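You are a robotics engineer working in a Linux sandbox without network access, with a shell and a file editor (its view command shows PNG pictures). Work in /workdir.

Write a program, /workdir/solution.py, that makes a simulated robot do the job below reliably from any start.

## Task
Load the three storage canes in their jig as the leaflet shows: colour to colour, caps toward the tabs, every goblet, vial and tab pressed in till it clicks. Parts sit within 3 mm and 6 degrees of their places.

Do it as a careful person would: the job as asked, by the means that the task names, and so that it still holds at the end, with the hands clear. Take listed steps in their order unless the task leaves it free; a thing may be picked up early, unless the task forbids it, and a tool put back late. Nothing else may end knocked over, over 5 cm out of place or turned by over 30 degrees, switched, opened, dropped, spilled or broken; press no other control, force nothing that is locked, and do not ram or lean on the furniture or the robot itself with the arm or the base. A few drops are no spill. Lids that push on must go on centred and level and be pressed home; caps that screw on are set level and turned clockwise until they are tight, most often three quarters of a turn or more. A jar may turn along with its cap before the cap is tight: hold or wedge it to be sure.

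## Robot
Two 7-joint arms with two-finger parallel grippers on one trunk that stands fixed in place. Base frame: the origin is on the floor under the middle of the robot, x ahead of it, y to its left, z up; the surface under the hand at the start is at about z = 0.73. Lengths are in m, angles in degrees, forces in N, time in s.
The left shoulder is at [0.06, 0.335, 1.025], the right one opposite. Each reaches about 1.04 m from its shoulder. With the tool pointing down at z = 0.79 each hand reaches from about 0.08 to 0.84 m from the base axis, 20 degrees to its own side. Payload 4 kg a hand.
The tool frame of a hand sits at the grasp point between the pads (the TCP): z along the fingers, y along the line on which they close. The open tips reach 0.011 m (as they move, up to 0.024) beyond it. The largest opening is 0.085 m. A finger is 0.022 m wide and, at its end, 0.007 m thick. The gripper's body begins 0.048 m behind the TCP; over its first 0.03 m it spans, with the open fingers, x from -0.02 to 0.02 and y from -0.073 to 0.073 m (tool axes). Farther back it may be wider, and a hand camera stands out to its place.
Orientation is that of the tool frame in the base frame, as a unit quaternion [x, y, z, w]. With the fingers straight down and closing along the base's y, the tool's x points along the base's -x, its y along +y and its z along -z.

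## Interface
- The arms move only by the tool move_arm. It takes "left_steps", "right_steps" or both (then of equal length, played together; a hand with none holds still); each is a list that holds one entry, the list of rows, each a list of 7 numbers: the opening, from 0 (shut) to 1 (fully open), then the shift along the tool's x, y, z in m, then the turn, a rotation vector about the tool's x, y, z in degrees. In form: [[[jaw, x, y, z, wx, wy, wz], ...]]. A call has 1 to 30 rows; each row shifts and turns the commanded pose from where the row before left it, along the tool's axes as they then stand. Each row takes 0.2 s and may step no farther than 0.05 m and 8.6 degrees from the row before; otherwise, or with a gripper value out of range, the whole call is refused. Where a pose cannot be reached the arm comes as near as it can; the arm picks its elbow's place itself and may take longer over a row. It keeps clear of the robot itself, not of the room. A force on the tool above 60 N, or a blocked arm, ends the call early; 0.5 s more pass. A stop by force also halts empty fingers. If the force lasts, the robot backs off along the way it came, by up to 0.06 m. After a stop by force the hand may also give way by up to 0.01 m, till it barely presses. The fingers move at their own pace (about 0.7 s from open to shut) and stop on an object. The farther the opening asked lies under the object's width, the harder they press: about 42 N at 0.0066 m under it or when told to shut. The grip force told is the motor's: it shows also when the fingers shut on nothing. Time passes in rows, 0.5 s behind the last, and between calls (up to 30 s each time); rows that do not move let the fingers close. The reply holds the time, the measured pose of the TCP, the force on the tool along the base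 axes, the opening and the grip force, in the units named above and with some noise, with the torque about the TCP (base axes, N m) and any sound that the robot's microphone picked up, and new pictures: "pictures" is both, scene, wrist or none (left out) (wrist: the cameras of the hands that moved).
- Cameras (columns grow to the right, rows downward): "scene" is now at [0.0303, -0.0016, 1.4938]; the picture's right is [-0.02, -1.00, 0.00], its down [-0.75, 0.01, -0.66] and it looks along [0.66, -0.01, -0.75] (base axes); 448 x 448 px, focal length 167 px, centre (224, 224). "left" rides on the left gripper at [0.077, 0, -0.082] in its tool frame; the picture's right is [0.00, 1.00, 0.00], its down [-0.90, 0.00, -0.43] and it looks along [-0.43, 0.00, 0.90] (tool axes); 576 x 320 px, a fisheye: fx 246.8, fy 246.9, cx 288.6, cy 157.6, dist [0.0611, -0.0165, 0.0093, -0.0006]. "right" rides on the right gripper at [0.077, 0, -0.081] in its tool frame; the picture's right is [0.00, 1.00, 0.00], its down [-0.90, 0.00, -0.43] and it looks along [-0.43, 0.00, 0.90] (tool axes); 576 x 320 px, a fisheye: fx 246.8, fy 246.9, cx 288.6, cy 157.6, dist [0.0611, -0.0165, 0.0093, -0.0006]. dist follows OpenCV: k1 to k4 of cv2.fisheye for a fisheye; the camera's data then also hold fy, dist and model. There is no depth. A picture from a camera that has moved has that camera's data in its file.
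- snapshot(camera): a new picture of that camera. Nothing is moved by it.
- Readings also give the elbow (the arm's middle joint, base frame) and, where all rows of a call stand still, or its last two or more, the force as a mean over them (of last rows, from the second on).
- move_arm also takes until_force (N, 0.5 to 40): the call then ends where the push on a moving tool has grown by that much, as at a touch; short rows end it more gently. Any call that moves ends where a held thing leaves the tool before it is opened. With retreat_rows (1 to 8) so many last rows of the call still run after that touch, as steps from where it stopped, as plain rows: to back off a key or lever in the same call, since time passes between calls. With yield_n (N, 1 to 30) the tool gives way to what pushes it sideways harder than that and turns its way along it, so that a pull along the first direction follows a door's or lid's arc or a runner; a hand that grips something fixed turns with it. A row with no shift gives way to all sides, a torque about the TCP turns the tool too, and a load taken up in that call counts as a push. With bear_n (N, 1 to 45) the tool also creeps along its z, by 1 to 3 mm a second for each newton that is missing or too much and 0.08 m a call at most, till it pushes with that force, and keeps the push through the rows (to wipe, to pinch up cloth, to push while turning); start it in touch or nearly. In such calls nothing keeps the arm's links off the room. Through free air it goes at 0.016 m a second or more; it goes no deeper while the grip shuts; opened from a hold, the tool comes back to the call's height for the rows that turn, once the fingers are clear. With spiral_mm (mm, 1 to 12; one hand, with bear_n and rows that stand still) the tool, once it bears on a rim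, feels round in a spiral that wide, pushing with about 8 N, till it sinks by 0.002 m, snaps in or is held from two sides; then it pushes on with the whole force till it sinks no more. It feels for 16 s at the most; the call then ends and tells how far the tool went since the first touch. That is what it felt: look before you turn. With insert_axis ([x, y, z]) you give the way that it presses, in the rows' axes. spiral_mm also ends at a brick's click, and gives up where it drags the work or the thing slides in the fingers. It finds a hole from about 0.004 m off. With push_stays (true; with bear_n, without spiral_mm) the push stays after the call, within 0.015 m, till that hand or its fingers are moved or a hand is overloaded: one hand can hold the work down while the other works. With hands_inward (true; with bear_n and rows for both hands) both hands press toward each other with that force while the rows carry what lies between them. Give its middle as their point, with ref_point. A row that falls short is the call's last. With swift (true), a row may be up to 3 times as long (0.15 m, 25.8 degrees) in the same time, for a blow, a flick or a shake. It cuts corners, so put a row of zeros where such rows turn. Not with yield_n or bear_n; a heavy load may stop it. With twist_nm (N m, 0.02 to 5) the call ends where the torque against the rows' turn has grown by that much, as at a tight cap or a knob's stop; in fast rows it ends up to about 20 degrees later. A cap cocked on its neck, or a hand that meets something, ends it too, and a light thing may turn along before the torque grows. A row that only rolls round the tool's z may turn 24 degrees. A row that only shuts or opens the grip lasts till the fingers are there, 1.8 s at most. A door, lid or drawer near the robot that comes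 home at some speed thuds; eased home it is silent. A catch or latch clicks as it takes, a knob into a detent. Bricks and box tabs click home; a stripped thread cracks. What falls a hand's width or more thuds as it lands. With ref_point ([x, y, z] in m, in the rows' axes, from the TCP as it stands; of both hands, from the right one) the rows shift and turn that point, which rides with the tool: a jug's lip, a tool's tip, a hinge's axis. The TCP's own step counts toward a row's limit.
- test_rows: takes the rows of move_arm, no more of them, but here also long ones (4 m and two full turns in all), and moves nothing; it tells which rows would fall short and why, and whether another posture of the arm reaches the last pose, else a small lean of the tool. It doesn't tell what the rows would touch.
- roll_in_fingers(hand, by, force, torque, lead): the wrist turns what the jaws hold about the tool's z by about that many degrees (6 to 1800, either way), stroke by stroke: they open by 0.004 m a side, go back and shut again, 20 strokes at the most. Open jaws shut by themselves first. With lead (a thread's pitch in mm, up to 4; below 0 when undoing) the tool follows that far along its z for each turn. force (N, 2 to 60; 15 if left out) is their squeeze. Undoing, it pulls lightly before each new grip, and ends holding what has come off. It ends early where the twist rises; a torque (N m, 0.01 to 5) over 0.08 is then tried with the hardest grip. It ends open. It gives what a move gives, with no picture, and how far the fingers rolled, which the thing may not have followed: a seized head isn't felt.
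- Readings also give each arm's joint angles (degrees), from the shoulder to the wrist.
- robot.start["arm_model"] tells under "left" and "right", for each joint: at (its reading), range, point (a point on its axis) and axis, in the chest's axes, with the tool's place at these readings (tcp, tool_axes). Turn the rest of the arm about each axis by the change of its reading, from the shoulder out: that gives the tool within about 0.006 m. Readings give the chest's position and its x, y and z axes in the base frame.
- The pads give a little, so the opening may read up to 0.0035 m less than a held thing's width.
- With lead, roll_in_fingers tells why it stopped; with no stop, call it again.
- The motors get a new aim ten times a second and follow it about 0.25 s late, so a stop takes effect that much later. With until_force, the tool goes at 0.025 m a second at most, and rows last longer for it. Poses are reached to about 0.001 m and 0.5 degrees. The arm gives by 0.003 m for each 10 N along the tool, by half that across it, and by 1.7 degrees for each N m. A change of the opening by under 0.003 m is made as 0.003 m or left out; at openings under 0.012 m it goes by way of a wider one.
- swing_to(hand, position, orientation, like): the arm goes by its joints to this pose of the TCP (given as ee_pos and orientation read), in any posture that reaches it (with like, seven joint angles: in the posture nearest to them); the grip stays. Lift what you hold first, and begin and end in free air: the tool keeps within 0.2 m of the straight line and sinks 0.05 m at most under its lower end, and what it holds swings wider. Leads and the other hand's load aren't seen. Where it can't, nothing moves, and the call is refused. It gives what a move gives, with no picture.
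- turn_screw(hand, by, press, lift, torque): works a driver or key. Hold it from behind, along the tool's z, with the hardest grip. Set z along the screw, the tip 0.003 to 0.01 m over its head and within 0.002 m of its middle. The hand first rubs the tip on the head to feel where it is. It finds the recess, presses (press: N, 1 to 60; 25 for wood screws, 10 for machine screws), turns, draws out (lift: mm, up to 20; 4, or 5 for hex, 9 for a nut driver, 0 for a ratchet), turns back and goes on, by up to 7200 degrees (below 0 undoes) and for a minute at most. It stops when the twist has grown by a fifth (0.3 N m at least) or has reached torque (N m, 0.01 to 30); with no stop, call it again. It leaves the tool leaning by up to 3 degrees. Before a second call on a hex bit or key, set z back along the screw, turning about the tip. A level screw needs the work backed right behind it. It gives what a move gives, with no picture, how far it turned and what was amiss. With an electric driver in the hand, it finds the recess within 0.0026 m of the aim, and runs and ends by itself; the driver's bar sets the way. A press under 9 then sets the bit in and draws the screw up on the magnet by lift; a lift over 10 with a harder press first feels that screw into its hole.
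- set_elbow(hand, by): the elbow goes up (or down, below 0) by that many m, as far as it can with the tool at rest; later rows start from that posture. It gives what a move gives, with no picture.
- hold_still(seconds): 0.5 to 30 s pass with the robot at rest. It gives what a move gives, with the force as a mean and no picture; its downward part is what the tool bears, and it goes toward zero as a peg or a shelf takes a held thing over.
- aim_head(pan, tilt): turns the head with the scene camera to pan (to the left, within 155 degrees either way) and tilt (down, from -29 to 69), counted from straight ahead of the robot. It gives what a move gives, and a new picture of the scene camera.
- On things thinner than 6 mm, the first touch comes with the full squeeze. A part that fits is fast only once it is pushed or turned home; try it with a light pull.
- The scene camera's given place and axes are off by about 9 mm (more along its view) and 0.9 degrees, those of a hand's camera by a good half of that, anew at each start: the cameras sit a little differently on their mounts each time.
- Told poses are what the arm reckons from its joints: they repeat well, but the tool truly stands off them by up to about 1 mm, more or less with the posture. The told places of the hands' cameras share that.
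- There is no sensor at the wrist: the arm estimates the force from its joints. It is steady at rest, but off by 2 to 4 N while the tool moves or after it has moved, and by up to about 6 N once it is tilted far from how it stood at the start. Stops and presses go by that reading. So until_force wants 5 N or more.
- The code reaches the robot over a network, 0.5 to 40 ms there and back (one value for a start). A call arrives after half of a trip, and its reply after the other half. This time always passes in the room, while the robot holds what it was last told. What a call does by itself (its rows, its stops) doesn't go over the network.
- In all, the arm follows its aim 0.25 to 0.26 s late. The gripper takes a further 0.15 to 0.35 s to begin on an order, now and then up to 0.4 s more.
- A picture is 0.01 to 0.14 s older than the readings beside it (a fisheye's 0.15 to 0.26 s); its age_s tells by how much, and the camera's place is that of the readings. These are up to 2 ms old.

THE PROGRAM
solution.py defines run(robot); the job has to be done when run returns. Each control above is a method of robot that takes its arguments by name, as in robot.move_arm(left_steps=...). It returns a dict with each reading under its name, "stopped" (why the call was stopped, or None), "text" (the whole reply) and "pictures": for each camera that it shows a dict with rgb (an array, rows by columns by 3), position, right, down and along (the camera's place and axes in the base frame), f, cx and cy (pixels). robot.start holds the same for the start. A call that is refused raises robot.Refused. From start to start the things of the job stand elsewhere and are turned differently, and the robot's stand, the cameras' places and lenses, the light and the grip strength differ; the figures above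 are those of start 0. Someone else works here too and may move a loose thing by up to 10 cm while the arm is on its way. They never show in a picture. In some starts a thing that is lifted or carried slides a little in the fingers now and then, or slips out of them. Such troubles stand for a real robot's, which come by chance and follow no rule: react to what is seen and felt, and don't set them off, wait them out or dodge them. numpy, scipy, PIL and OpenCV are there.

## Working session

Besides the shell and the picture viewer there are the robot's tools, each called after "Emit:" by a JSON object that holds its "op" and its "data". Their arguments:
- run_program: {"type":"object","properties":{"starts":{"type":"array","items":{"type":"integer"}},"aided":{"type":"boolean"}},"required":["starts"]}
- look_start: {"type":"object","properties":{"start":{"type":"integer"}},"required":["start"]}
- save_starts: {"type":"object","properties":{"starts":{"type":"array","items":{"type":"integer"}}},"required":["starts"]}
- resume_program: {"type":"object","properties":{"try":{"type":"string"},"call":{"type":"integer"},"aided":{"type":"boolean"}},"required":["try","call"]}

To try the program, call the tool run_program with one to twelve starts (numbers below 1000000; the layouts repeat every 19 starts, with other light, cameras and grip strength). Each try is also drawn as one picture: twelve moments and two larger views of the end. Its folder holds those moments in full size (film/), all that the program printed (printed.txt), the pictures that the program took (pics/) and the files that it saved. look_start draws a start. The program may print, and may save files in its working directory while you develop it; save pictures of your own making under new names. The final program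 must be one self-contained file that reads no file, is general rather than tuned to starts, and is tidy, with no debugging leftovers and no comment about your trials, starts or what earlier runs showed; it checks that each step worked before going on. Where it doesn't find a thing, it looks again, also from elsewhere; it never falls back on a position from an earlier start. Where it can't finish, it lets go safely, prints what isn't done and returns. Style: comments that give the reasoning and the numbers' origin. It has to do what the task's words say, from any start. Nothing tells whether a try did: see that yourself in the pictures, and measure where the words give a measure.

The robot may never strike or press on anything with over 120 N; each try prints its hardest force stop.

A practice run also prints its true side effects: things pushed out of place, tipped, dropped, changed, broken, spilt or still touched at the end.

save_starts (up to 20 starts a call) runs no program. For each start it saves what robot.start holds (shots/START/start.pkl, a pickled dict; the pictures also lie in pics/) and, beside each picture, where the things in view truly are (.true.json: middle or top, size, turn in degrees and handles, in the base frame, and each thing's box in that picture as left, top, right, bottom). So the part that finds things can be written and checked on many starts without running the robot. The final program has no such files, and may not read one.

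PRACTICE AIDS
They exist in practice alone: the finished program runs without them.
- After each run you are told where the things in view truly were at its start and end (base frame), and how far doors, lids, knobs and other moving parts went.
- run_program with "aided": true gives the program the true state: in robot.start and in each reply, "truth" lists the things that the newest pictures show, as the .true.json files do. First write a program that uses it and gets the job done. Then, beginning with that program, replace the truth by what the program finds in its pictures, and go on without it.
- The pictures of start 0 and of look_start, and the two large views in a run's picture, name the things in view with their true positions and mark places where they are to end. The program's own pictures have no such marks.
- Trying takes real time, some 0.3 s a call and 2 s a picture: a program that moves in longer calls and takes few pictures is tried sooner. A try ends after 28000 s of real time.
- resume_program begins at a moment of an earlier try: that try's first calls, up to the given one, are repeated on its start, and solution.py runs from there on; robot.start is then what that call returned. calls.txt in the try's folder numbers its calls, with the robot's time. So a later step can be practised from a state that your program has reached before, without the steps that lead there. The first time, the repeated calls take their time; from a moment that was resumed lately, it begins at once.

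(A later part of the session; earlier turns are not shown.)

View /workdir/tmp/m.png

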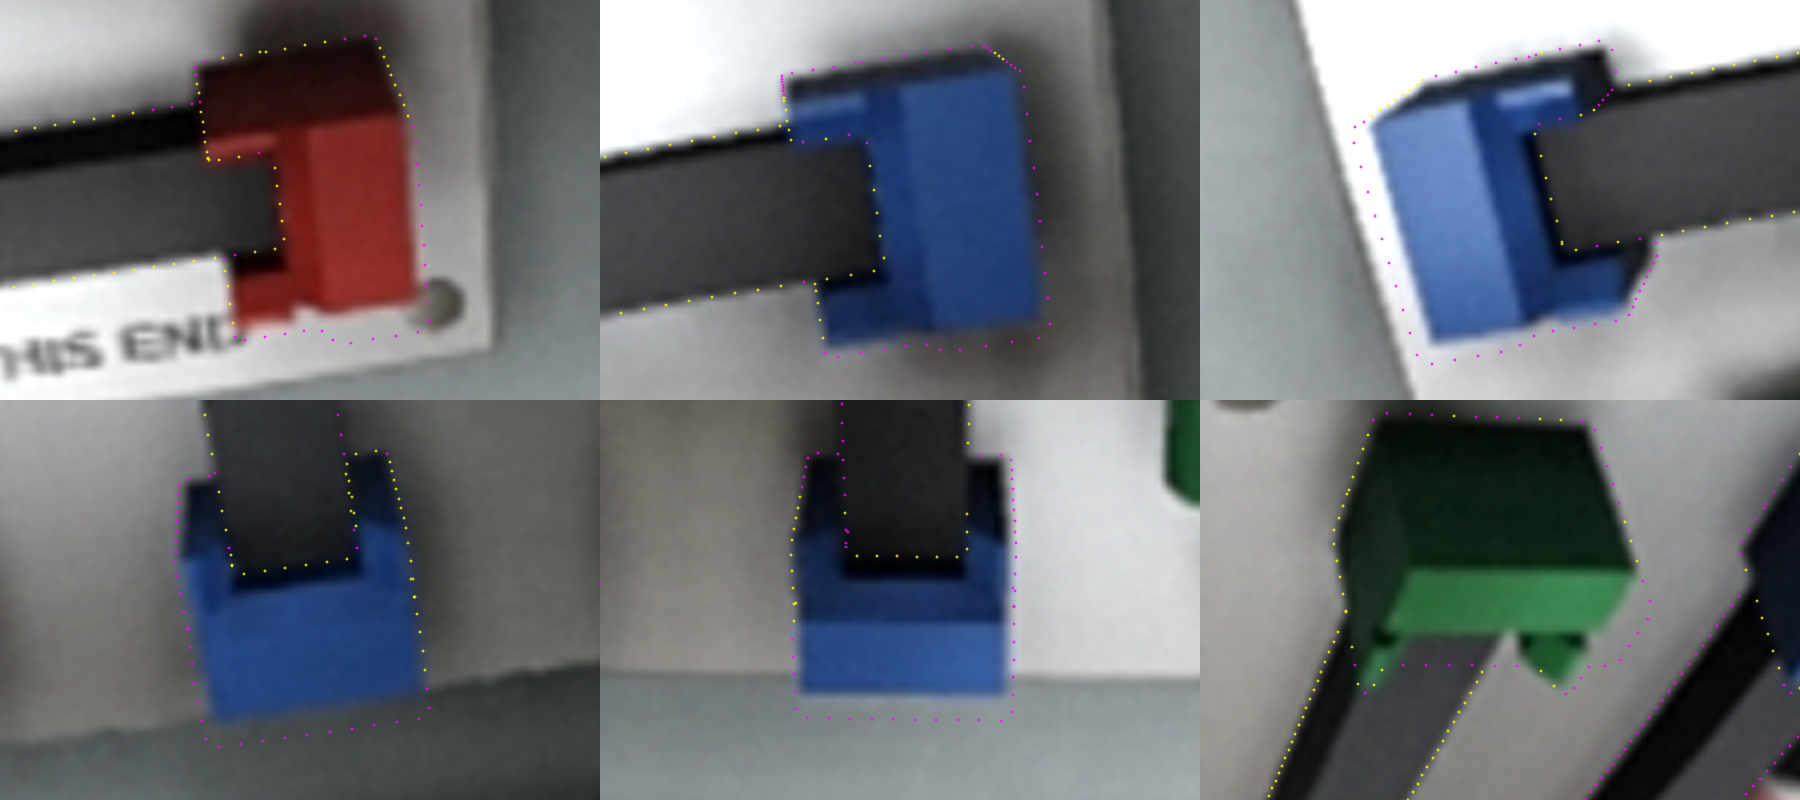

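```bash
cd /workdir; ls . dev dev/src runs; wc -l dev/src/*.py dev/*.py; cat dev/src/a_basics.py dev/src/b_shapes.py
```

```text
.:
dev
pics
runs
shots
solution.py
start0
tmp

dev:
base0.py
base1.py
c0.npy
cal0.py
e1.py
e2.py
e3.py
e4.py
geo.py
lib.py
mont.py
src
truth.py

dev/src:
a_basics.py
b_shapes.py
c_models.py
d_vision.py

runs:
002_start1
003_start0
004_start0
005_start3
006_start3
   77 dev/src/a_basics.py
   96 dev/src/b_shapes.py
   79 dev/src/c_models.py
  233 dev/src/d_vision.py
   67 dev/base0.py
   40 dev/base1.py
   35 dev/cal0.py
   16 dev/e1.py
   37 dev/e2.py
   38 dev/e3.py
   46 dev/e4.py
   32 dev/geo.py
   27 dev/lib.py
   14 dev/mont.py
    8 dev/truth.py
  845 total
import functools
import itertools
import math

import cv2
import numpy as np
from scipy.spatial import ConvexHull, cKDTree
from scipy.spatial.transform import Rotation

MM = 0.001
BENCH_Z = 0.730                     # height of the bench top, from the task
X, Y, Z = np.eye(3)
RED, BLUE, GREEN, PINK, DARK, OTHER, NOTHING = range(7)
COLOURS = (RED, BLUE, GREEN)        # the leaflet's order
COLOUR_NAME = {RED: "red", BLUE: "blue", GREEN: "green"}


# ---------------------------------------------------------------- rigid poses

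def pose(position=(0, 0, 0), axes=np.eye(3)):
    """A 4 x 4 pose from its position and its axes (as columns)."""
    result = np.eye(4)
    result[:3, :3], result[:3, 3] = axes, position
    return result


def turn(axis, degrees):
    """The pose that turns about an axis through the origin."""
    return pose(axes=Rotation.from_rotvec(np.asarray(axis) * degrees, degrees=True).as_matrix())


def shifted(frame, offset):
    """A pose moved by an offset in the base's axes."""
    return pose(offset) @ frame


def inverse(frame):
    return pose(-frame[:3, :3].T @ frame[:3, 3], frame[:3, :3].T)


def apply(frame, points):
    return points @ frame[:3, :3].T + frame[:3, 3]


def unit(vectors):
    return vectors / (np.linalg.norm(vectors, axis=-1, keepdims=True) + 1e-12)


def angle_between(a, b):
    return math.degrees(math.acos(np.clip(unit(a) @ unit(b), -1, 1)))


def turn_between(a, b):
    """Degrees by which two poses differ in orientation."""
    return math.degrees(Rotation.from_matrix(a[:3, :3].T @ b[:3, :3]).magnitude())


def heading(vector):
    return math.degrees(math.atan2(vector[1], vector[0]))


def laid(position, yaw):
    """A level pose at a position, its x axis at a heading."""
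    return pose(position) @ turn(Z, yaw)


def along(position, axis):
    """The pose whose x lies along an axis and whose y is level."""
    axis = unit(axis)
    side = unit(np.cross(Z, axis)) if abs(axis[2]) < 0.999 else Y
    return pose(position, np.column_stack([axis, side, np.cross(axis, side)]))


def ramp(value, low, high):
    """0 at low, 1 at high, straight between them."""
    return np.clip((value - low) / (high - low), 0, 1)


# ---------------------------------------------------------------- shapes

class Solid:
    """A convex piece of one colour, given by its corners in mm."""

    def __init__(self, corners, colour, rims=False):
        self.corners = np.asarray(corners, float) * MM
        self.colour = colour
        planes = ConvexHull(self.corners).equations
        self.planes = planes[np.unique(planes.round(6) + 0.0, axis=0, return_index=True)[1]]
        self.centre = self.corners.mean(0)
        self.radius = np.linalg.norm(self.corners - self.centre, axis=1).max()
        self.rims = rims            # its square edges border another colour, outline or not

    def edges(self):
        """Each edge as its two ends and the normals of its two faces."""
        on_face = np.abs(self.corners @ self.planes[:, :3].T + self.planes[:, 3]) < 1e-7
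        for i, j in itertools.combinations(range(len(self.planes)), 2):
            shared = self.corners[on_face[:, i] & on_face[:, j]]
            if len(shared) == 2:
                yield shared[0], shared[1], self.planes[i, :3], self.planes[j, :3]

    def depth(self, points):
        """About the distance of points from the solid; below zero inside it."""
        return (points @ self.planes[:, :3].T + self.planes[:, 3]).max(-1)


def box(x, y, z, colour, rims=False):
    return Solid(list(itertools.product(x, y, z)), colour, rims)


def tube(x, radius, colour):
    """A cylinder along x."""
    angles = np.linspace(0, 2 * np.pi, 20, endpoint=False)
    return Solid([(end, radius * math.cos(a), radius * math.sin(a)) for end in x for a in angles],
                 colour, rims=True)


class Shape:
    """A rigid thing made of solids: what a camera sees of it and what a finger may hit."""

    def __init__(self, solids, spacing=1.5 * MM):
        self.solids, self.spacing = solids, spacing
        self.corners = np.vstack([solid.corners for solid in solids])

    def edge_samples(self):
        """Points on the edges, with each edge's direction, its faces' normals and rim flag."""
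        rows = []
        for solid in self.solids:
            for a, b, first, second in solid.edges():
                count = max(1, round(np.linalg.norm(b - a) / self.spacing))
                rim = solid.rims and abs(first @ second) < 0.5
                rows += [(a + (b - a) * (k + 0.5) / count, unit(b - a), first, second, rim)
                         for k in range(count)]
        return tuple(np.array(column) for column in zip(*rows))

    def skin(self):
        """Points all over the surface, close enough that no finger fits between them."""
        points = [self.corners, self.edge_samples[0]]
        for solid in self.solids:
            low, high = solid.corners.min(0), solid.corners.max(0)
            axes = [np.linspace(a, b, int((b - a) / (2 * self.spacing)) + 2)
                    for a, b in zip(low, high)]
            grid = np.stack(np.meshgrid(*axes), -1).reshape(-1, 3)
            points.append(grid[np.abs(solid.depth(grid)) < 0.3 * MM])
        points = np.vstack(points)
        return points[np.unique(np.round(points / MM), axis=0, return_index=True)[1]]

    def depth(self, points):
        return np.min([solid.depth(points) for solid in self.solids], axis=0)


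def cast(scene, origin, rays):
    """Colour of what each ray meets first in a scene of (shape, pose), and that item's index."""
    nearest = np.full(len(rays), np.inf)
    colour, owner = np.full(len(rays), NOTHING), np.full(len(rays), -1)
    for index, (shape, frame) in enumerate(scene):
        start, local = apply(inverse(frame), origin), rays @ frame[:3, :3]
        for solid in shape.solids:
            to_centre = solid.centre - start
            near = np.flatnonzero(to_centre @ to_centre - (local @ to_centre) ** 2
                                  < solid.radius ** 2)
            if not len(near):
                continue
            slope = local[near] @ solid.planes[:, :3].T
            slope[np.abs(slope) < 1e-9] = 1e-9
            reach = -(solid.planes[:, :3] @ start + solid.planes[:, 3]) / slope
            enter = np.where(slope < 0, reach, -np.inf).max(1)
            leave = np.where(slope > 0, reach, np.inf).min(1)
            hit = (enter < leave) & (enter > 0) & (enter < nearest[near])
            nearest[near[hit]], colour[near[hit]], owner[near[hit]] = enter[hit], solid.colour, index
    return colour, owner
```

```bash
cd /workdir; cat dev/src/c_models.py dev/src/d_vision.py dev/lib.py
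```

```text
# All sizes below are in mm and were measured in close pictures of the hand cameras.
# The jig's frame: origin on the bench under its middle, x along the rails toward
# "TABS THIS END", y away from the robot.
RAIL_Y = {RED: -45, BLUE: 0, GREEN: 45}
RAIL_TOP, PLATE_TOP = 18, 8
CLIPS = (-117, -54, -23, 29, 81)    # along a cane, from its middle
STRIP = 2                           # thickness of a cane's strip


def pocket(end, y, colour):
    """One of a rail's two end blocks: a back wall and two cheeks, all with lead-in slopes."""
    back = [(145.6, PLATE_TOP), (145.6, 22), (149, 29), (157.5, 29), (157.5, PLATE_TOP)]
    solids = [Solid([(end * x, y + side, z) for x, z in back for side in (-10.5, 10.5)], colour)]
    cheek = [(6.4, PLATE_TOP), (6.4, 21), (9.5, 26), (10.5, 26), (10.5, PLATE_TOP)]
    for side in (-1, 1):
        solids.append(Solid([(end * x, y + side * w, z) for w, z in cheek for x in (139.5, 147)],
                            colour))
    return solids


def jig_shape():
    solids = [box((-172, 172), (-75, 75), (0, PLATE_TOP), OTHER)]
    for colour, y in RAIL_Y.items():
        solids.append(box((-145.6, 145.6), (y - 6, y + 6), (PLATE_TOP, RAIL_TOP), DARK))
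        solids += pocket(-1, y, colour) + pocket(1, y, colour)
    return Shape(solids, 2 * MM)


def cane_shape(colour):
    """Origin under the strip's middle, x toward the blade, z up between the clips."""
    solids = [box((-145, 145), (-6, 6), (0, STRIP), colour),
              box((-138.5, -137), (-5, 5), (STRIP, 13), colour),      # the goblet's foot rest
              box((130, 132), (-4, 4), (STRIP, 11), colour)]          # the blade for the tab
    for x, side in itertools.product(CLIPS, (-1, 1)):
        solids.append(box((x - 5, x + 5), (side * 6.3, side * 8), (0, 13), colour))
    return Shape(solids, 2 * MM)


def goblet_shape(colour):
    """Origin in the middle, x toward the white cap."""
    return Shape([tube((-47.5, 37.5), 6.1, colour), tube((37.5, 47.5), 6.1, OTHER)])


def vial_shape(colour):
    """Origin in the middle, x toward the coloured cap; a pink band lies near the foot."""
    return Shape([tube((10, 23), 6.1, colour), tube((-14, 10), 6.1, OTHER),
                  tube((-20, -14), 6.1, PINK), tube((-23, -20), 6.1, OTHER)])


def tab_shape(colour):
    """Origin in the middle, x along the cane, z from the slot to the white label."""
    return Shape([box((-6, 6), (-8, 8), (-8.5, 8.5), colour),
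                  box((-5, 5), (-6.5, 6.5), (8.5, 8.7), OTHER, rims=True)], 1 * MM)


JIG = jig_shape()
SHAPES = {(kind, colour): build(colour) for colour in COLOURS
          for kind, build in (("cane", cane_shape), ("goblet", goblet_shape),
                              ("vial", vial_shape), ("tab", tab_shape))}


def fingertip(opening):
    """How far the tips reach past the TCP: 57 mm links swing them back as they open."""
    return 0.0242 - 0.0525 * (1 - math.sqrt(1 - ((opening / 2 - 0.0047) / 0.057) ** 2))


@functools.lru_cache(maxsize=None)
def gripper_shape(opening_mm):
    """The parts of a gripper that its own camera sees, in the tool's frame."""
    half, tip = opening_mm / 2, fingertip(opening_mm * MM) / MM
    solids = [box((-20, 20), (-40, 40), (-100, -48), OTHER)]
    for side in (-1, 1):
        links = [(half, tip - 42), (half + 34, tip - 45), (76, -72), (76, -95), (5, -85)]
        solids += [box((-11, 11), (side * half, side * (half + 7.5)), (tip - 42, tip), OTHER),
                   box((-11, 11), (side * (half + 7), side * (half + 14)), (tip - 46, tip - 5), OTHER),
                   Solid([(x, side * y, z) for y, z in links for x in (-19, 19)], OTHER)]
    return Shape(solids)


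# ---------------------------------------------------------------- cameras

class Camera:
    """What has been learnt of one hand's camera: its true seat on the mount and its colour cast."""

    def __init__(self, picture, tool):
        self.mount = inverse(tool) @ told_place(picture)
        self.error = np.eye(4)
        self.gain = np.ones(3, np.float32)


def told_place(picture):
    axes = np.column_stack([picture["right"], picture["down"], picture["along"]])
    return pose(picture["position"], Rotation.from_matrix(axes).as_matrix())


def likeness(rgb, colour):
    """How much pixels look like a colour, 0 to 1, whether in shade or in a highlight."""
    r, g, b = rgb[..., 0], rgb[..., 1], rgb[..., 2]
    total = r + g + b + 40
    if colour == RED:
        return ramp((r - np.maximum(g, b)) / total, 0.10, 0.20)
    if colour == GREEN:
        return ramp(np.minimum((g - r) / total, 2.5 * (g - b) / total), 0.05, 0.14)
    if colour == BLUE:
        return ramp(np.minimum((b - r) / total, 2.5 * (b - g) / total), 0.08, 0.17)
    if colour == PINK:
        return ramp((r - g) / total, 0.025, 0.07) * ramp((b - g) / total, -0.04, -0.015)
    return ramp(total, 420, 260)


class View:
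    """One fisheye picture with the pose from which it was taken."""

    def __init__(self, picture, camera, opening):
        self.picture, self.camera, self.opening = picture, camera, opening
        self.told = told_place(picture)
        self.tool = self.told @ inverse(camera.mount)
        self.focal = np.array([picture["f"], picture["fy"]])
        self.middle = np.array([picture["cx"], picture["cy"]])

    @property
    def place(self):
        return self.told @ self.camera.error

    @property
    def eye(self):
        return self.place[:3, 3]

    @property
    def fingers(self):
        return gripper_shape(round(self.opening / MM)), self.tool

    def rgb(self):
        return self.picture["rgb"].astype(np.float32) * self.camera.gain

    def _stretch(self, angle):
        return 1 + np.polyval(np.append(self.picture["dist"][::-1], 0), angle * angle)

    def project(self, points):
        local = apply(inverse(self.place), points)
        radius = np.hypot(local[..., 0], local[..., 1]) + 1e-12
        angle = np.arctan2(radius, local[..., 2])
        scale = angle * self._stretch(np.minimum(angle, 1.5)) / radius
        return self.middle + self.focal * local[..., :2] * scale[..., None]

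    def rays(self, pixels):
        flat = (pixels - self.middle) / self.focal
        radius = np.linalg.norm(flat, axis=-1) + 1e-12
        angle = radius
        for _ in range(6):
            angle = radius / self._stretch(np.minimum(angle, 1.5))
        local = np.concatenate([flat * (np.sin(angle) / radius)[..., None],
                                np.cos(angle)[..., None]], -1)
        return local @ self.place[:3, :3].T

    def on_level(self, pixels, height):
        """Where the rays of pixels meet a level plane."""
        rays = self.rays(pixels)
        return self.eye + rays * ((height - self.eye[2]) / np.minimum(rays[..., 2:], -1e-3))

    def within(self, pixels, margin=3):
        """Pixels inside the frame and inside the lens's circle, some 275 px in radius."""
        rows, columns = self.picture["rgb"].shape[:2]
        return ((pixels.min(-1) >= margin) & (pixels[..., 0] < columns - margin)
                & (pixels[..., 1] < rows - margin)
                & (np.linalg.norm(pixels - self.middle, axis=-1) < 275 - margin))

    def sees(self, points, scene=()):
        """Which points lie in the picture, behind neither the fingers nor the given scene."""
        flat = points.reshape(-1, 3)
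        free = cast([self.fingers, *scene], self.eye, unit(flat - self.eye))[1] < 0
        return (free & self.within(self.project(flat))).reshape(points.shape[:-1])

    def sample(self, pixels, image=None):
        """Interpolated values of the picture, or of a map of its size, at pixels."""
        image = self.rgb if image is None else image
        flat = pixels.reshape(-1, 2).astype(np.float32)
        padded = np.resize(flat, (len(flat) // 1024 + 1, 1024, 2))      # remap limits a row's length
        values = cv2.remap(image, padded, None, cv2.INTER_LINEAR)
        return values.reshape(-1, *image.shape[2:])[:len(flat)].reshape(
            pixels.shape[:-1] + image.shape[2:])

    def colours_at(self, points):
        return self.sample(self.project(points))


# ---------------------------------------------------------------- fitting shapes to pictures

def outline(view, shape, frame, scene):
    """Where a shape should show colour edges: points, pixels, outward normals, inner colours."""
    points, tangents, first, second, rim = shape.edge_samples
    sight = apply(inverse(frame), view.eye) - points
    keep = rim | (((first * sight).sum(1) > 0) != ((second * sight).sum(1) > 0))
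    points, tangents = apply(frame, points[keep]), tangents[keep] @ frame[:3, :3].T
    pixels = view.project(points)
    step = view.project(points + 1e-4 * tangents) - pixels
    normals = unit(step)[:, ::-1] * (1, -1)
    keep = view.within(pixels, 5)
    points, pixels, normals = points[keep], pixels[keep], normals[keep]

    # An edge counts where the model has one colour for 2 px on one side and another on the other.
    probes = pixels[:, None] + np.array([-2, -0.4, 0.4, 2])[:, None] * normals[:, None]
    colour, owner = (a.reshape(-1, 4) for a in cast([(shape, frame), view.fingers, *scene],
                                                    view.eye, view.rays(probes).reshape(-1, 3)))
    colour = np.where(colour == NOTHING, OTHER, colour)
    rank = np.where(owner == 0, colour, NOTHING)
    flip = rank[:, 2] < rank[:, 1]
    inner = np.minimum(rank[:, 1], rank[:, 2])
    keep = ((colour[:, 0] == colour[:, 1]) & (colour[:, 2] == colour[:, 3])
            & (colour[:, 1] != colour[:, 2]) & (inner < OTHER) & (owner != 1).all(1))
    normals[flip] *= -1
    return points[keep], pixels[keep], normals[keep], inner[keep]


def find_edges(view, pixels, normals, colours, reach):
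    """How far along its normal each expected edge truly lies (px), and whether it was found."""
    offsets = np.arange(-reach - 2, reach + 2.1, 0.5)
    line = pixels[:, None] + offsets[:, None] * normals[:, None]
    sideways = normals[:, None, ::-1] * (1, -1)
    profile = sum(view.sample(line + k * sideways) for k in (-0.8, 0, 0.8)) / 3
    like = np.zeros(profile.shape[:2])
    for colour in np.unique(colours):
        like[colours == colour] = likeness(profile[colours == colour], colour)

    # The colour tells which edge it is; the steepest change of the picture tells where it is.
    slope = np.linalg.norm(profile[:, 2:] - profile[:, :-2], axis=2)
    before, here, after = slope[:, 2:-4], slope[:, 3:-3], slope[:, 4:-2]
    contrast = np.maximum(like[:, :-8], like[:, 1:-7]) - like[:, 8:]
    offsets = offsets[4:-4]
    merit = np.sqrt(here) * contrast * np.exp(-0.5 * (offsets / reach) ** 2)
    merit[(here < before) | (here < after) | (contrast < 0.3)] = 0
    best = merit.argmax(1)
    rows = np.arange(len(best))
    a, b, c = before[rows, best], here[rows, best], after[rows, best]
    peak = np.clip((c - a) / (2 * (2 * b - a - c) + 1e-6), -0.5, 0.5)
    return offsets[best] + 0.5 * peak, merit[rows, best] > 0


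def edge_equations(view, shape, frame, scene, reach):
    """Found edge points, the pixel shift per metre of each, their misses, and the number sought."""
    points, pixels, normals, colours = outline(view, shape, frame, scene)
    if not len(points):
        return points, points, np.zeros(0), 0
    miss, found = find_edges(view, pixels, normals, colours, reach)
    gradient = np.stack([((view.project(points + 1e-5 * axis) - pixels) * normals).sum(1) / 1e-5
                         for axis in (X, Y, Z)], 1)
    return points[found], gradient[found], miss[found], len(points)


def motion_jacobian(points, gradient, frame):
    """Pixel shifts for a small shift and turn (m, rad) of points about a frame, in its axes."""
    return np.hstack([gradient @ frame[:3, :3],
                      np.cross(points - frame[:3, 3], gradient) @ frame[:3, :3]])


def nudge(step):
    return pose(step[:3], Rotation.from_rotvec(step[3:6]).as_matrix())


def spread(mm, degrees):
    """Standard deviations of a pose along and about its own axes, in m and rad."""
    return np.concatenate([np.broadcast_to(mm, 3) * MM, np.radians(np.broadcast_to(degrees, 3))])


def robust_solve(jacobian, miss, sigma, moved, reach):
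    """Least squares in which stray edges fade out; sigma ties the sum of steps to the start."""
    step = np.zeros(len(sigma))
    for scale in np.geomspace(max(reach / 2, 0.5), max(reach / 6, 0.35), 5):
        # Neighbouring samples share their errors, so each counts as if good to 1 px only.
        weight = 1 / (1 + ((miss - jacobian @ step) / scale) ** 2) ** 2
        step = np.linalg.solve(jacobian.T @ (jacobian * weight[:, None]) + np.diag(sigma ** -2.0),
                               jacobian.T @ (weight * miss) - moved / sigma ** 2)
    return step


def fit(shape, frame, views, sigma, scene=(), reaches=(8, 5, 3, 2)):
    """Moves a shape till its outline lies on the views' edges; also gives the share that do."""
    moved, quality = np.zeros(6), 0.0
    for reach in reaches:
        equations = [edge_equations(view, shape, frame, scene, reach) for view in views]
        points, gradient, miss = (np.concatenate([e[k] for e in equations]) for k in range(3))
        if len(miss) < 8:
            return frame, 0.0
        jacobian = motion_jacobian(points, gradient, frame)
        step = robust_solve(jacobian, miss, sigma, moved, reach)
        frame, moved = frame @ nudge(step), moved + step
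        quality = np.exp(-0.5 * ((miss - jacobian @ step) / 0.8) ** 2).sum() / sum(
            e[3] for e in equations)
    return frame, quality


def calibrate(camera, jig, views):
    """Fits the jig's place and the camera's seat together, from views turned different ways."""
    sigma = np.concatenate([spread((20, 20, 0.01), (0.01, 0.01, 5)), spread(8, 1)])
    moved, quality = np.zeros(12), 0.0
    for reach in (16, 14, 10, 7, 5, 3, 3):
        rows, misses, sought = [], [], 0
        for view in views:
            points, gradient, miss, count = edge_equations(view, JIG, jig, (), reach)
            rows.append(np.hstack([motion_jacobian(points, gradient, jig),
                                   -motion_jacobian(points, gradient, view.place)]))
            misses.append(miss)
            sought += count
        jacobian, miss = np.vstack(rows), np.concatenate(misses)
        step = robust_solve(jacobian, miss, sigma, moved, reach)
        jig, camera.error = jig @ nudge(step[:6]), camera.error @ nudge(step[6:])
        moved += step
        quality = (np.abs(miss - jacobian @ step) < 1.5).sum() / max(sought, 1)
    return jig, quality

import glob,sys,pickle,time
for f in sorted(glob.glob('/workdir/dev/src/*.py')): exec(compile(open(f).read(),f,'exec'))
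np.set_printoptions(precision=4, suppress=True, linewidth=200)
def toolpose(rd,h): return pose(rd[h+'_ee_pos'],Rotation.from_quat(rd[h+'_orientation']).as_matrix())
def load_old(run):
    S=pickle.load(open(f'/workdir/runs/{run}/shots.pkl','rb')); cams={}
    for s in S:
        h=s['hand']
        if h not in cams: cams[h]=Camera(s['pic'],toolpose(s['read'],h))
    return [View(s['pic'],cams[s['hand']],s['read'][s['hand']+'_width']) for s in S],cams
def draw(view,items,sc=2,crop=None,gain=1.0,reach=3):
    im=cv2.resize(np.clip(view.rgb*gain,0,255).astype(np.uint8)[:,:,::-1],None,fx=sc,fy=sc,interpolation=cv2.INTER_CUBIC)
    for k,(sh,fr) in enumerate(items):
        P,px,n,c=outline(view,sh,fr,[it for j,it in enumerate(items) if j!=k])
        if not len(P): continue
        m,f=find_edges(view,px,n,c,reach)
        for p,nn,mm,ff in zip(px,n,m,f):
            q=((p+0.5)*sc-0.5).round().astype(int); cv2.circle(im,tuple(int(v) for v in q),1 if sc>3 else 0,(0,255,255) if ff and abs(mm)<0.8 else (255,0,255),-1)
    if crop is not None:
        u,v=(view.project(np.array(crop[0]))*sc); im=cv2.getRectSubPix(im,(crop[1],crop[2]),(float(int(u)),float(int(v))))
    return im
def mont(ims,cols,name='/workdir/tmp/m.png'):
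    ims=list(ims)
    while len(ims)%cols: ims.append(ims[0]*0)
    cv2.imwrite(name,np.vstack([np.hstack(ims[k:k+cols]) for k in range(0,len(ims),cols)]))
def ps(T): return '%s ypr %s'%(np.round(T[:3,3]*1000,1),np.round(Rotation.from_matrix(T[:3,:3]).as_euler('ZYX',degrees=True),2))
def es(T): return '%s rot %s'%(np.round(T[:3,3]*1000,2),np.round(Rotation.from_matrix(T[:3,:3]).as_rotvec(degrees=True),2))
```

```bash
cd /workdir; cat dev/base0.py dev/base1.py; cat dev/truth.py; python3 dev/truth.py 3
```

```text
import math, time, pickle, os
import numpy as np, cv2
from scipy.spatial.transform import Rotation as Rot
np.set_printoptions(precision=4, suppress=True, linewidth=200)
def rz(d): return Rot.from_euler('z',d,degrees=True).as_matrix()
def ry(d): return Rot.from_euler('y',d,degrees=True).as_matrix()
def rx(d): return Rot.from_euler('x',d,degrees=True).as_matrix()
DOWN=np.diag([-1.,1,-1])
class Bot:
    def __init__(s,robot):
        s.r=robot; s.last=robot.start; s.jaw={h:min(1.,robot.start[h+'_width']/0.085) for h in('left','right')}; s.n=0; s.shots=[]
    def pose(s,h):
        return np.array(s.last[h+'_ee_pos']), Rot.from_quat(s.last[h+'_orientation']).as_matrix()
    def rows(s,h,p,R,jaw,step=0.04,turn=8.0):
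        p0,R0=s.pose(h); p=np.array(p,float)
        if R is None: R=R0
        w=Rot.from_matrix(R0.T@R).as_rotvec(degrees=True)
        n=max(1,int(math.ceil(max(np.linalg.norm(p-p0)/step,np.linalg.norm(w)/turn))))
        out=[]
        for i in range(n):
            Ri=R0@Rot.from_rotvec(w*i/n,degrees=True).as_matrix()
            out.append([jaw,*(Ri.T@(p-p0)/n),*(w/n)])
        return [[float(v) for v in r] for r in out]
    def call(s,h,rows,**k):
        s.last=s.r.move_arm(**{h+'_steps':[rows]},**k); return s.last
    def go(s,h,p,R=None,jaw=None,step=0.04,turn=8.0,**k):
        if jaw is not None: s.jaw[h]=jaw
        rows=s.rows(h,p,R,s.jaw[h],step,turn)
        for i in range(0,len(rows),30):
            r=s.call(h,rows[i:i+30],**k)
            if r['stopped']: print('stopped',r['stopped']); break
        q,Q=s.pose(h)
        print(h,'go',np.array(p),'err',(q-p)*1000, 'ang', 0 if R is None else round(np.degrees(Rot.from_matrix(Q.T@R).magnitude()),2), 'F',r[h+'_force'],'J',r[h+'_joint angles'],'t',r['clock'])
        return r
    def grip(s,h,w):
        s.jaw[h]=w/0.085
        r=s.call(h,[[s.jaw[h],0,0,0,0,0,0]]); print('grip',w,r[h+'_width'],r[h+'_grasp_force']); return r
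    def snap(s,h,name=''):
        r=s.r.snapshot(camera=h)
        pic=r['pictures'][h]
        s.shots.append(dict(name=name,hand=h,pic=pic,read={k:v for k,v in s.last.items() if k!='pictures'},truth=r.get('truth'),text=r['text']))
        return pic
    def save(s):
        pickle.dump(s.shots,open('shots.pkl','wb'))
SH={'left':np.array([0.06,0.335,1.025]),'right':np.array([0.06,-0.335,1.025])}
def ik(h,p,R,sw=0.):
    a,b=0.4208,0.3143
    W=np.array(p)-0.3095*R[:,2]-SH[h]; d=np.linalg.norm(W)
    if d>a+b: return None
    n=W/d; up=np.array([0,0,1.])-n*n[2]; up/=np.linalg.norm(up); sd=np.cross(up,n)
    ca=(a*a+d*d-b*b)/(2*a*d); s=np.radians(sw)
    E=a*(ca*n+np.sqrt(1-ca*ca)*(np.cos(s)*up+np.sin(s)*sd))
    q1=np.degrees(np.arctan2(E[1],E[0])); q2=np.degrees(np.arccos(E[2]/a))
    M=rz(q1)@ry(q2); f=M.T@(W-E)/b
    q3=np.degrees(np.arctan2(f[1],f[0])); q4=np.degrees(np.arccos(f[2]))
    M=M@rz(q3)@ry(q4); N=M.T@R@rz(180)
    q5,q6,q7=Rot.from_matrix(N).as_euler('ZYZ',degrees=True)
    q=np.array([-q1,q2,q3,q4,q5,q6,q7])
    if h=='right': q[::2]*=-1
    return q
def quat(R): return [float(v) for v in Rot.from_matrix(R).as_quat()]
def swing(b,h,p,R,sw=0):
    q=ik(h,p,R,sw)
    b.last=b.r.swing_to(hand=h,position=[float(v) for v in p],orientation=quat(R),like=[float(v) for v in np.clip(q,-174,174)])
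    print('swing',h,p,np.round(q),'->',b.last[h+'_joint angles'],b.last[h+'_ee_pos'],b.last[h+'_elbow'],b.last['stopped'],b.last['clock'])
def still(b,t=0.5):
    b.last=b.r.hold_still(seconds=t); return b.last
class Bot2(Bot):
    def __init__(s,robot):
        super().__init__(robot); s.aim={h:s.pose(h) for h in('left','right')}
    def extra(s,r):
        return [l for l in r['text'].split('\n') if not l.startswith(('left_','right_','chest','head','clock','left joints','right joints','truth'))]
    def swing(s,h,p,R,sw=0):
        swing(s,h,p,R,sw); s.aim[h]=(np.array(p,float),R)
    def mv(s,h,p,R=None,w=None,step=0.03,turn=8.0,wait=0,tag='',**k):
        if w is not None: s.jaw[h]=w/0.085
        p0,R0=s.aim[h]; p=np.array(p,float); R=R0 if R is None else R
        v=Rot.from_matrix(R0.T@R).as_rotvec(degrees=True)
        n=max(1,int(math.ceil(max(np.linalg.norm(p-p0)/step,np.linalg.norm(v)/turn))))
        rows=[[float(x) for x in [s.jaw[h],*((R0@Rot.from_rotvec(v*i/n,degrees=True).as_matrix()).T@(p-p0)/n),*(v/n)]] for i in range(n)]+[[s.jaw[h],0,0,0,0,0,0]]*wait
        for i in range(0,len(rows),30):
            r=s.call(h,rows[i:i+30],**k)
            if r['stopped']: break
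        q,Q=s.pose(h)
        s.aim[h]=(q,Q) if (r['stopped'] or 'bear_n' in k) else (p,R)
        if r['stopped'] and "row's line" in r['stopped']:
            d=(p-p0)/np.linalg.norm(p-p0); s.aim[h]=(p0+d*(d@(q-p0)),R)
        print(tag,h,'to',p,'err',np.round((q-p)*1000,1),round(np.degrees(Rot.from_matrix(Q.T@R).magnitude()),2),'F',r[h+'_force'],'w',r[h+'_width'],r[h+'_grasp_force'],'t',r['clock'],[l[:150] for l in s.extra(r)] or '')
        return r
    def rel(s,h,d,**k): return s.mv(h,s.aim[h][0]+np.array(d),**k)
    def tr(s,h,name):
        s.snap(h,name); T=s.shots[-1]['truth']; T=T['things'] if isinstance(T,dict) else T
        p=s.pose(h)[0]
        c=sorted([t for t in T if name in t['name']],key=lambda t:np.linalg.norm(np.array(t['centre'])-p))
        if c: print('   TRUE',c[0]['name'],c[0]['centre'],c[0]['yaw'],c[0]['tilt'])
        return c[0] if c else None
TIP=0.0243
def proj(p,X):
    C=np.array([p['right'],p['down'],p['along']]); Y=(np.asarray(X)-p['position'])@C.T
    if p.get('model')!='fisheye': return np.stack([p['cx']+p['f']*Y[...,0]/Y[...,2],p['cy']+p['f']*Y[...,1]/Y[...,2]],-1)
    r=np.hypot(Y[...,0],Y[...,1])+1e-12; t=np.arctan2(r,Y[...,2]); k=p['dist']; t2=t*t
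    s=t*(1+t2*(k[0]+t2*(k[1]+t2*(k[2]+t2*k[3]))))/r
    return np.stack([p['cx']+p['f']*s*Y[...,0],p['cy']+p['fy']*s*Y[...,1]],-1)

import builtins
LOG=open('log.txt','w')
def print(*a,**k): builtins.print(*a,**k,file=LOG,flush=True)
import json,sys
def truth(s):
    T={}
    for c in ['scene','left','right']:
        for t in json.load(open(f'/workdir/shots/{s}/pics/000_{c}.true.json'))['things']: T[(t['name'],tuple(t['centre']))]=t
    return list(T.values())
if __name__=='__main__':
    for t in truth(int(sys.argv[1])): print(t['name'],t['centre'],t['yaw'],t['tilt'])
red storage cane [0.76, -0.05, 0.748] -90.0 0
blue storage cane [0.68, -0.05, 0.748] -90.0 0
green storage cane [0.72, -0.05, 0.748] -90.0 0
red straw goblet [0.642, -0.412, 0.736] 90.0 0
red practice vial [0.735, 0.249, 0.736] -45.0 11
red practice vial [0.352, 0.095, 0.736] 119.0 0
red practice vial [0.46, 0.028, 0.74] 19.0 12
red cane tab [0.691, -0.245, 0.736] 107.0 90
blue straw goblet [0.406, -0.311, 0.736] 40.0 0
blue practice vial [0.871, 0.233, 0.736] 134.0 0
blue practice vial [0.767, 0.193, 0.736] -90.0 0
blue practice vial [0.564, 0.25, 0.748] -4.0 0
blue cane tab [0.46, -0.405, 0.736] -98.0 90
green straw goblet [0.339, -0.125, 0.736] 137.0 0
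green practice vial [0.644, 0.102, 0.736] -90.0 0
green practice vial [0.427, 0.187, 0.736] 126.0 0
```

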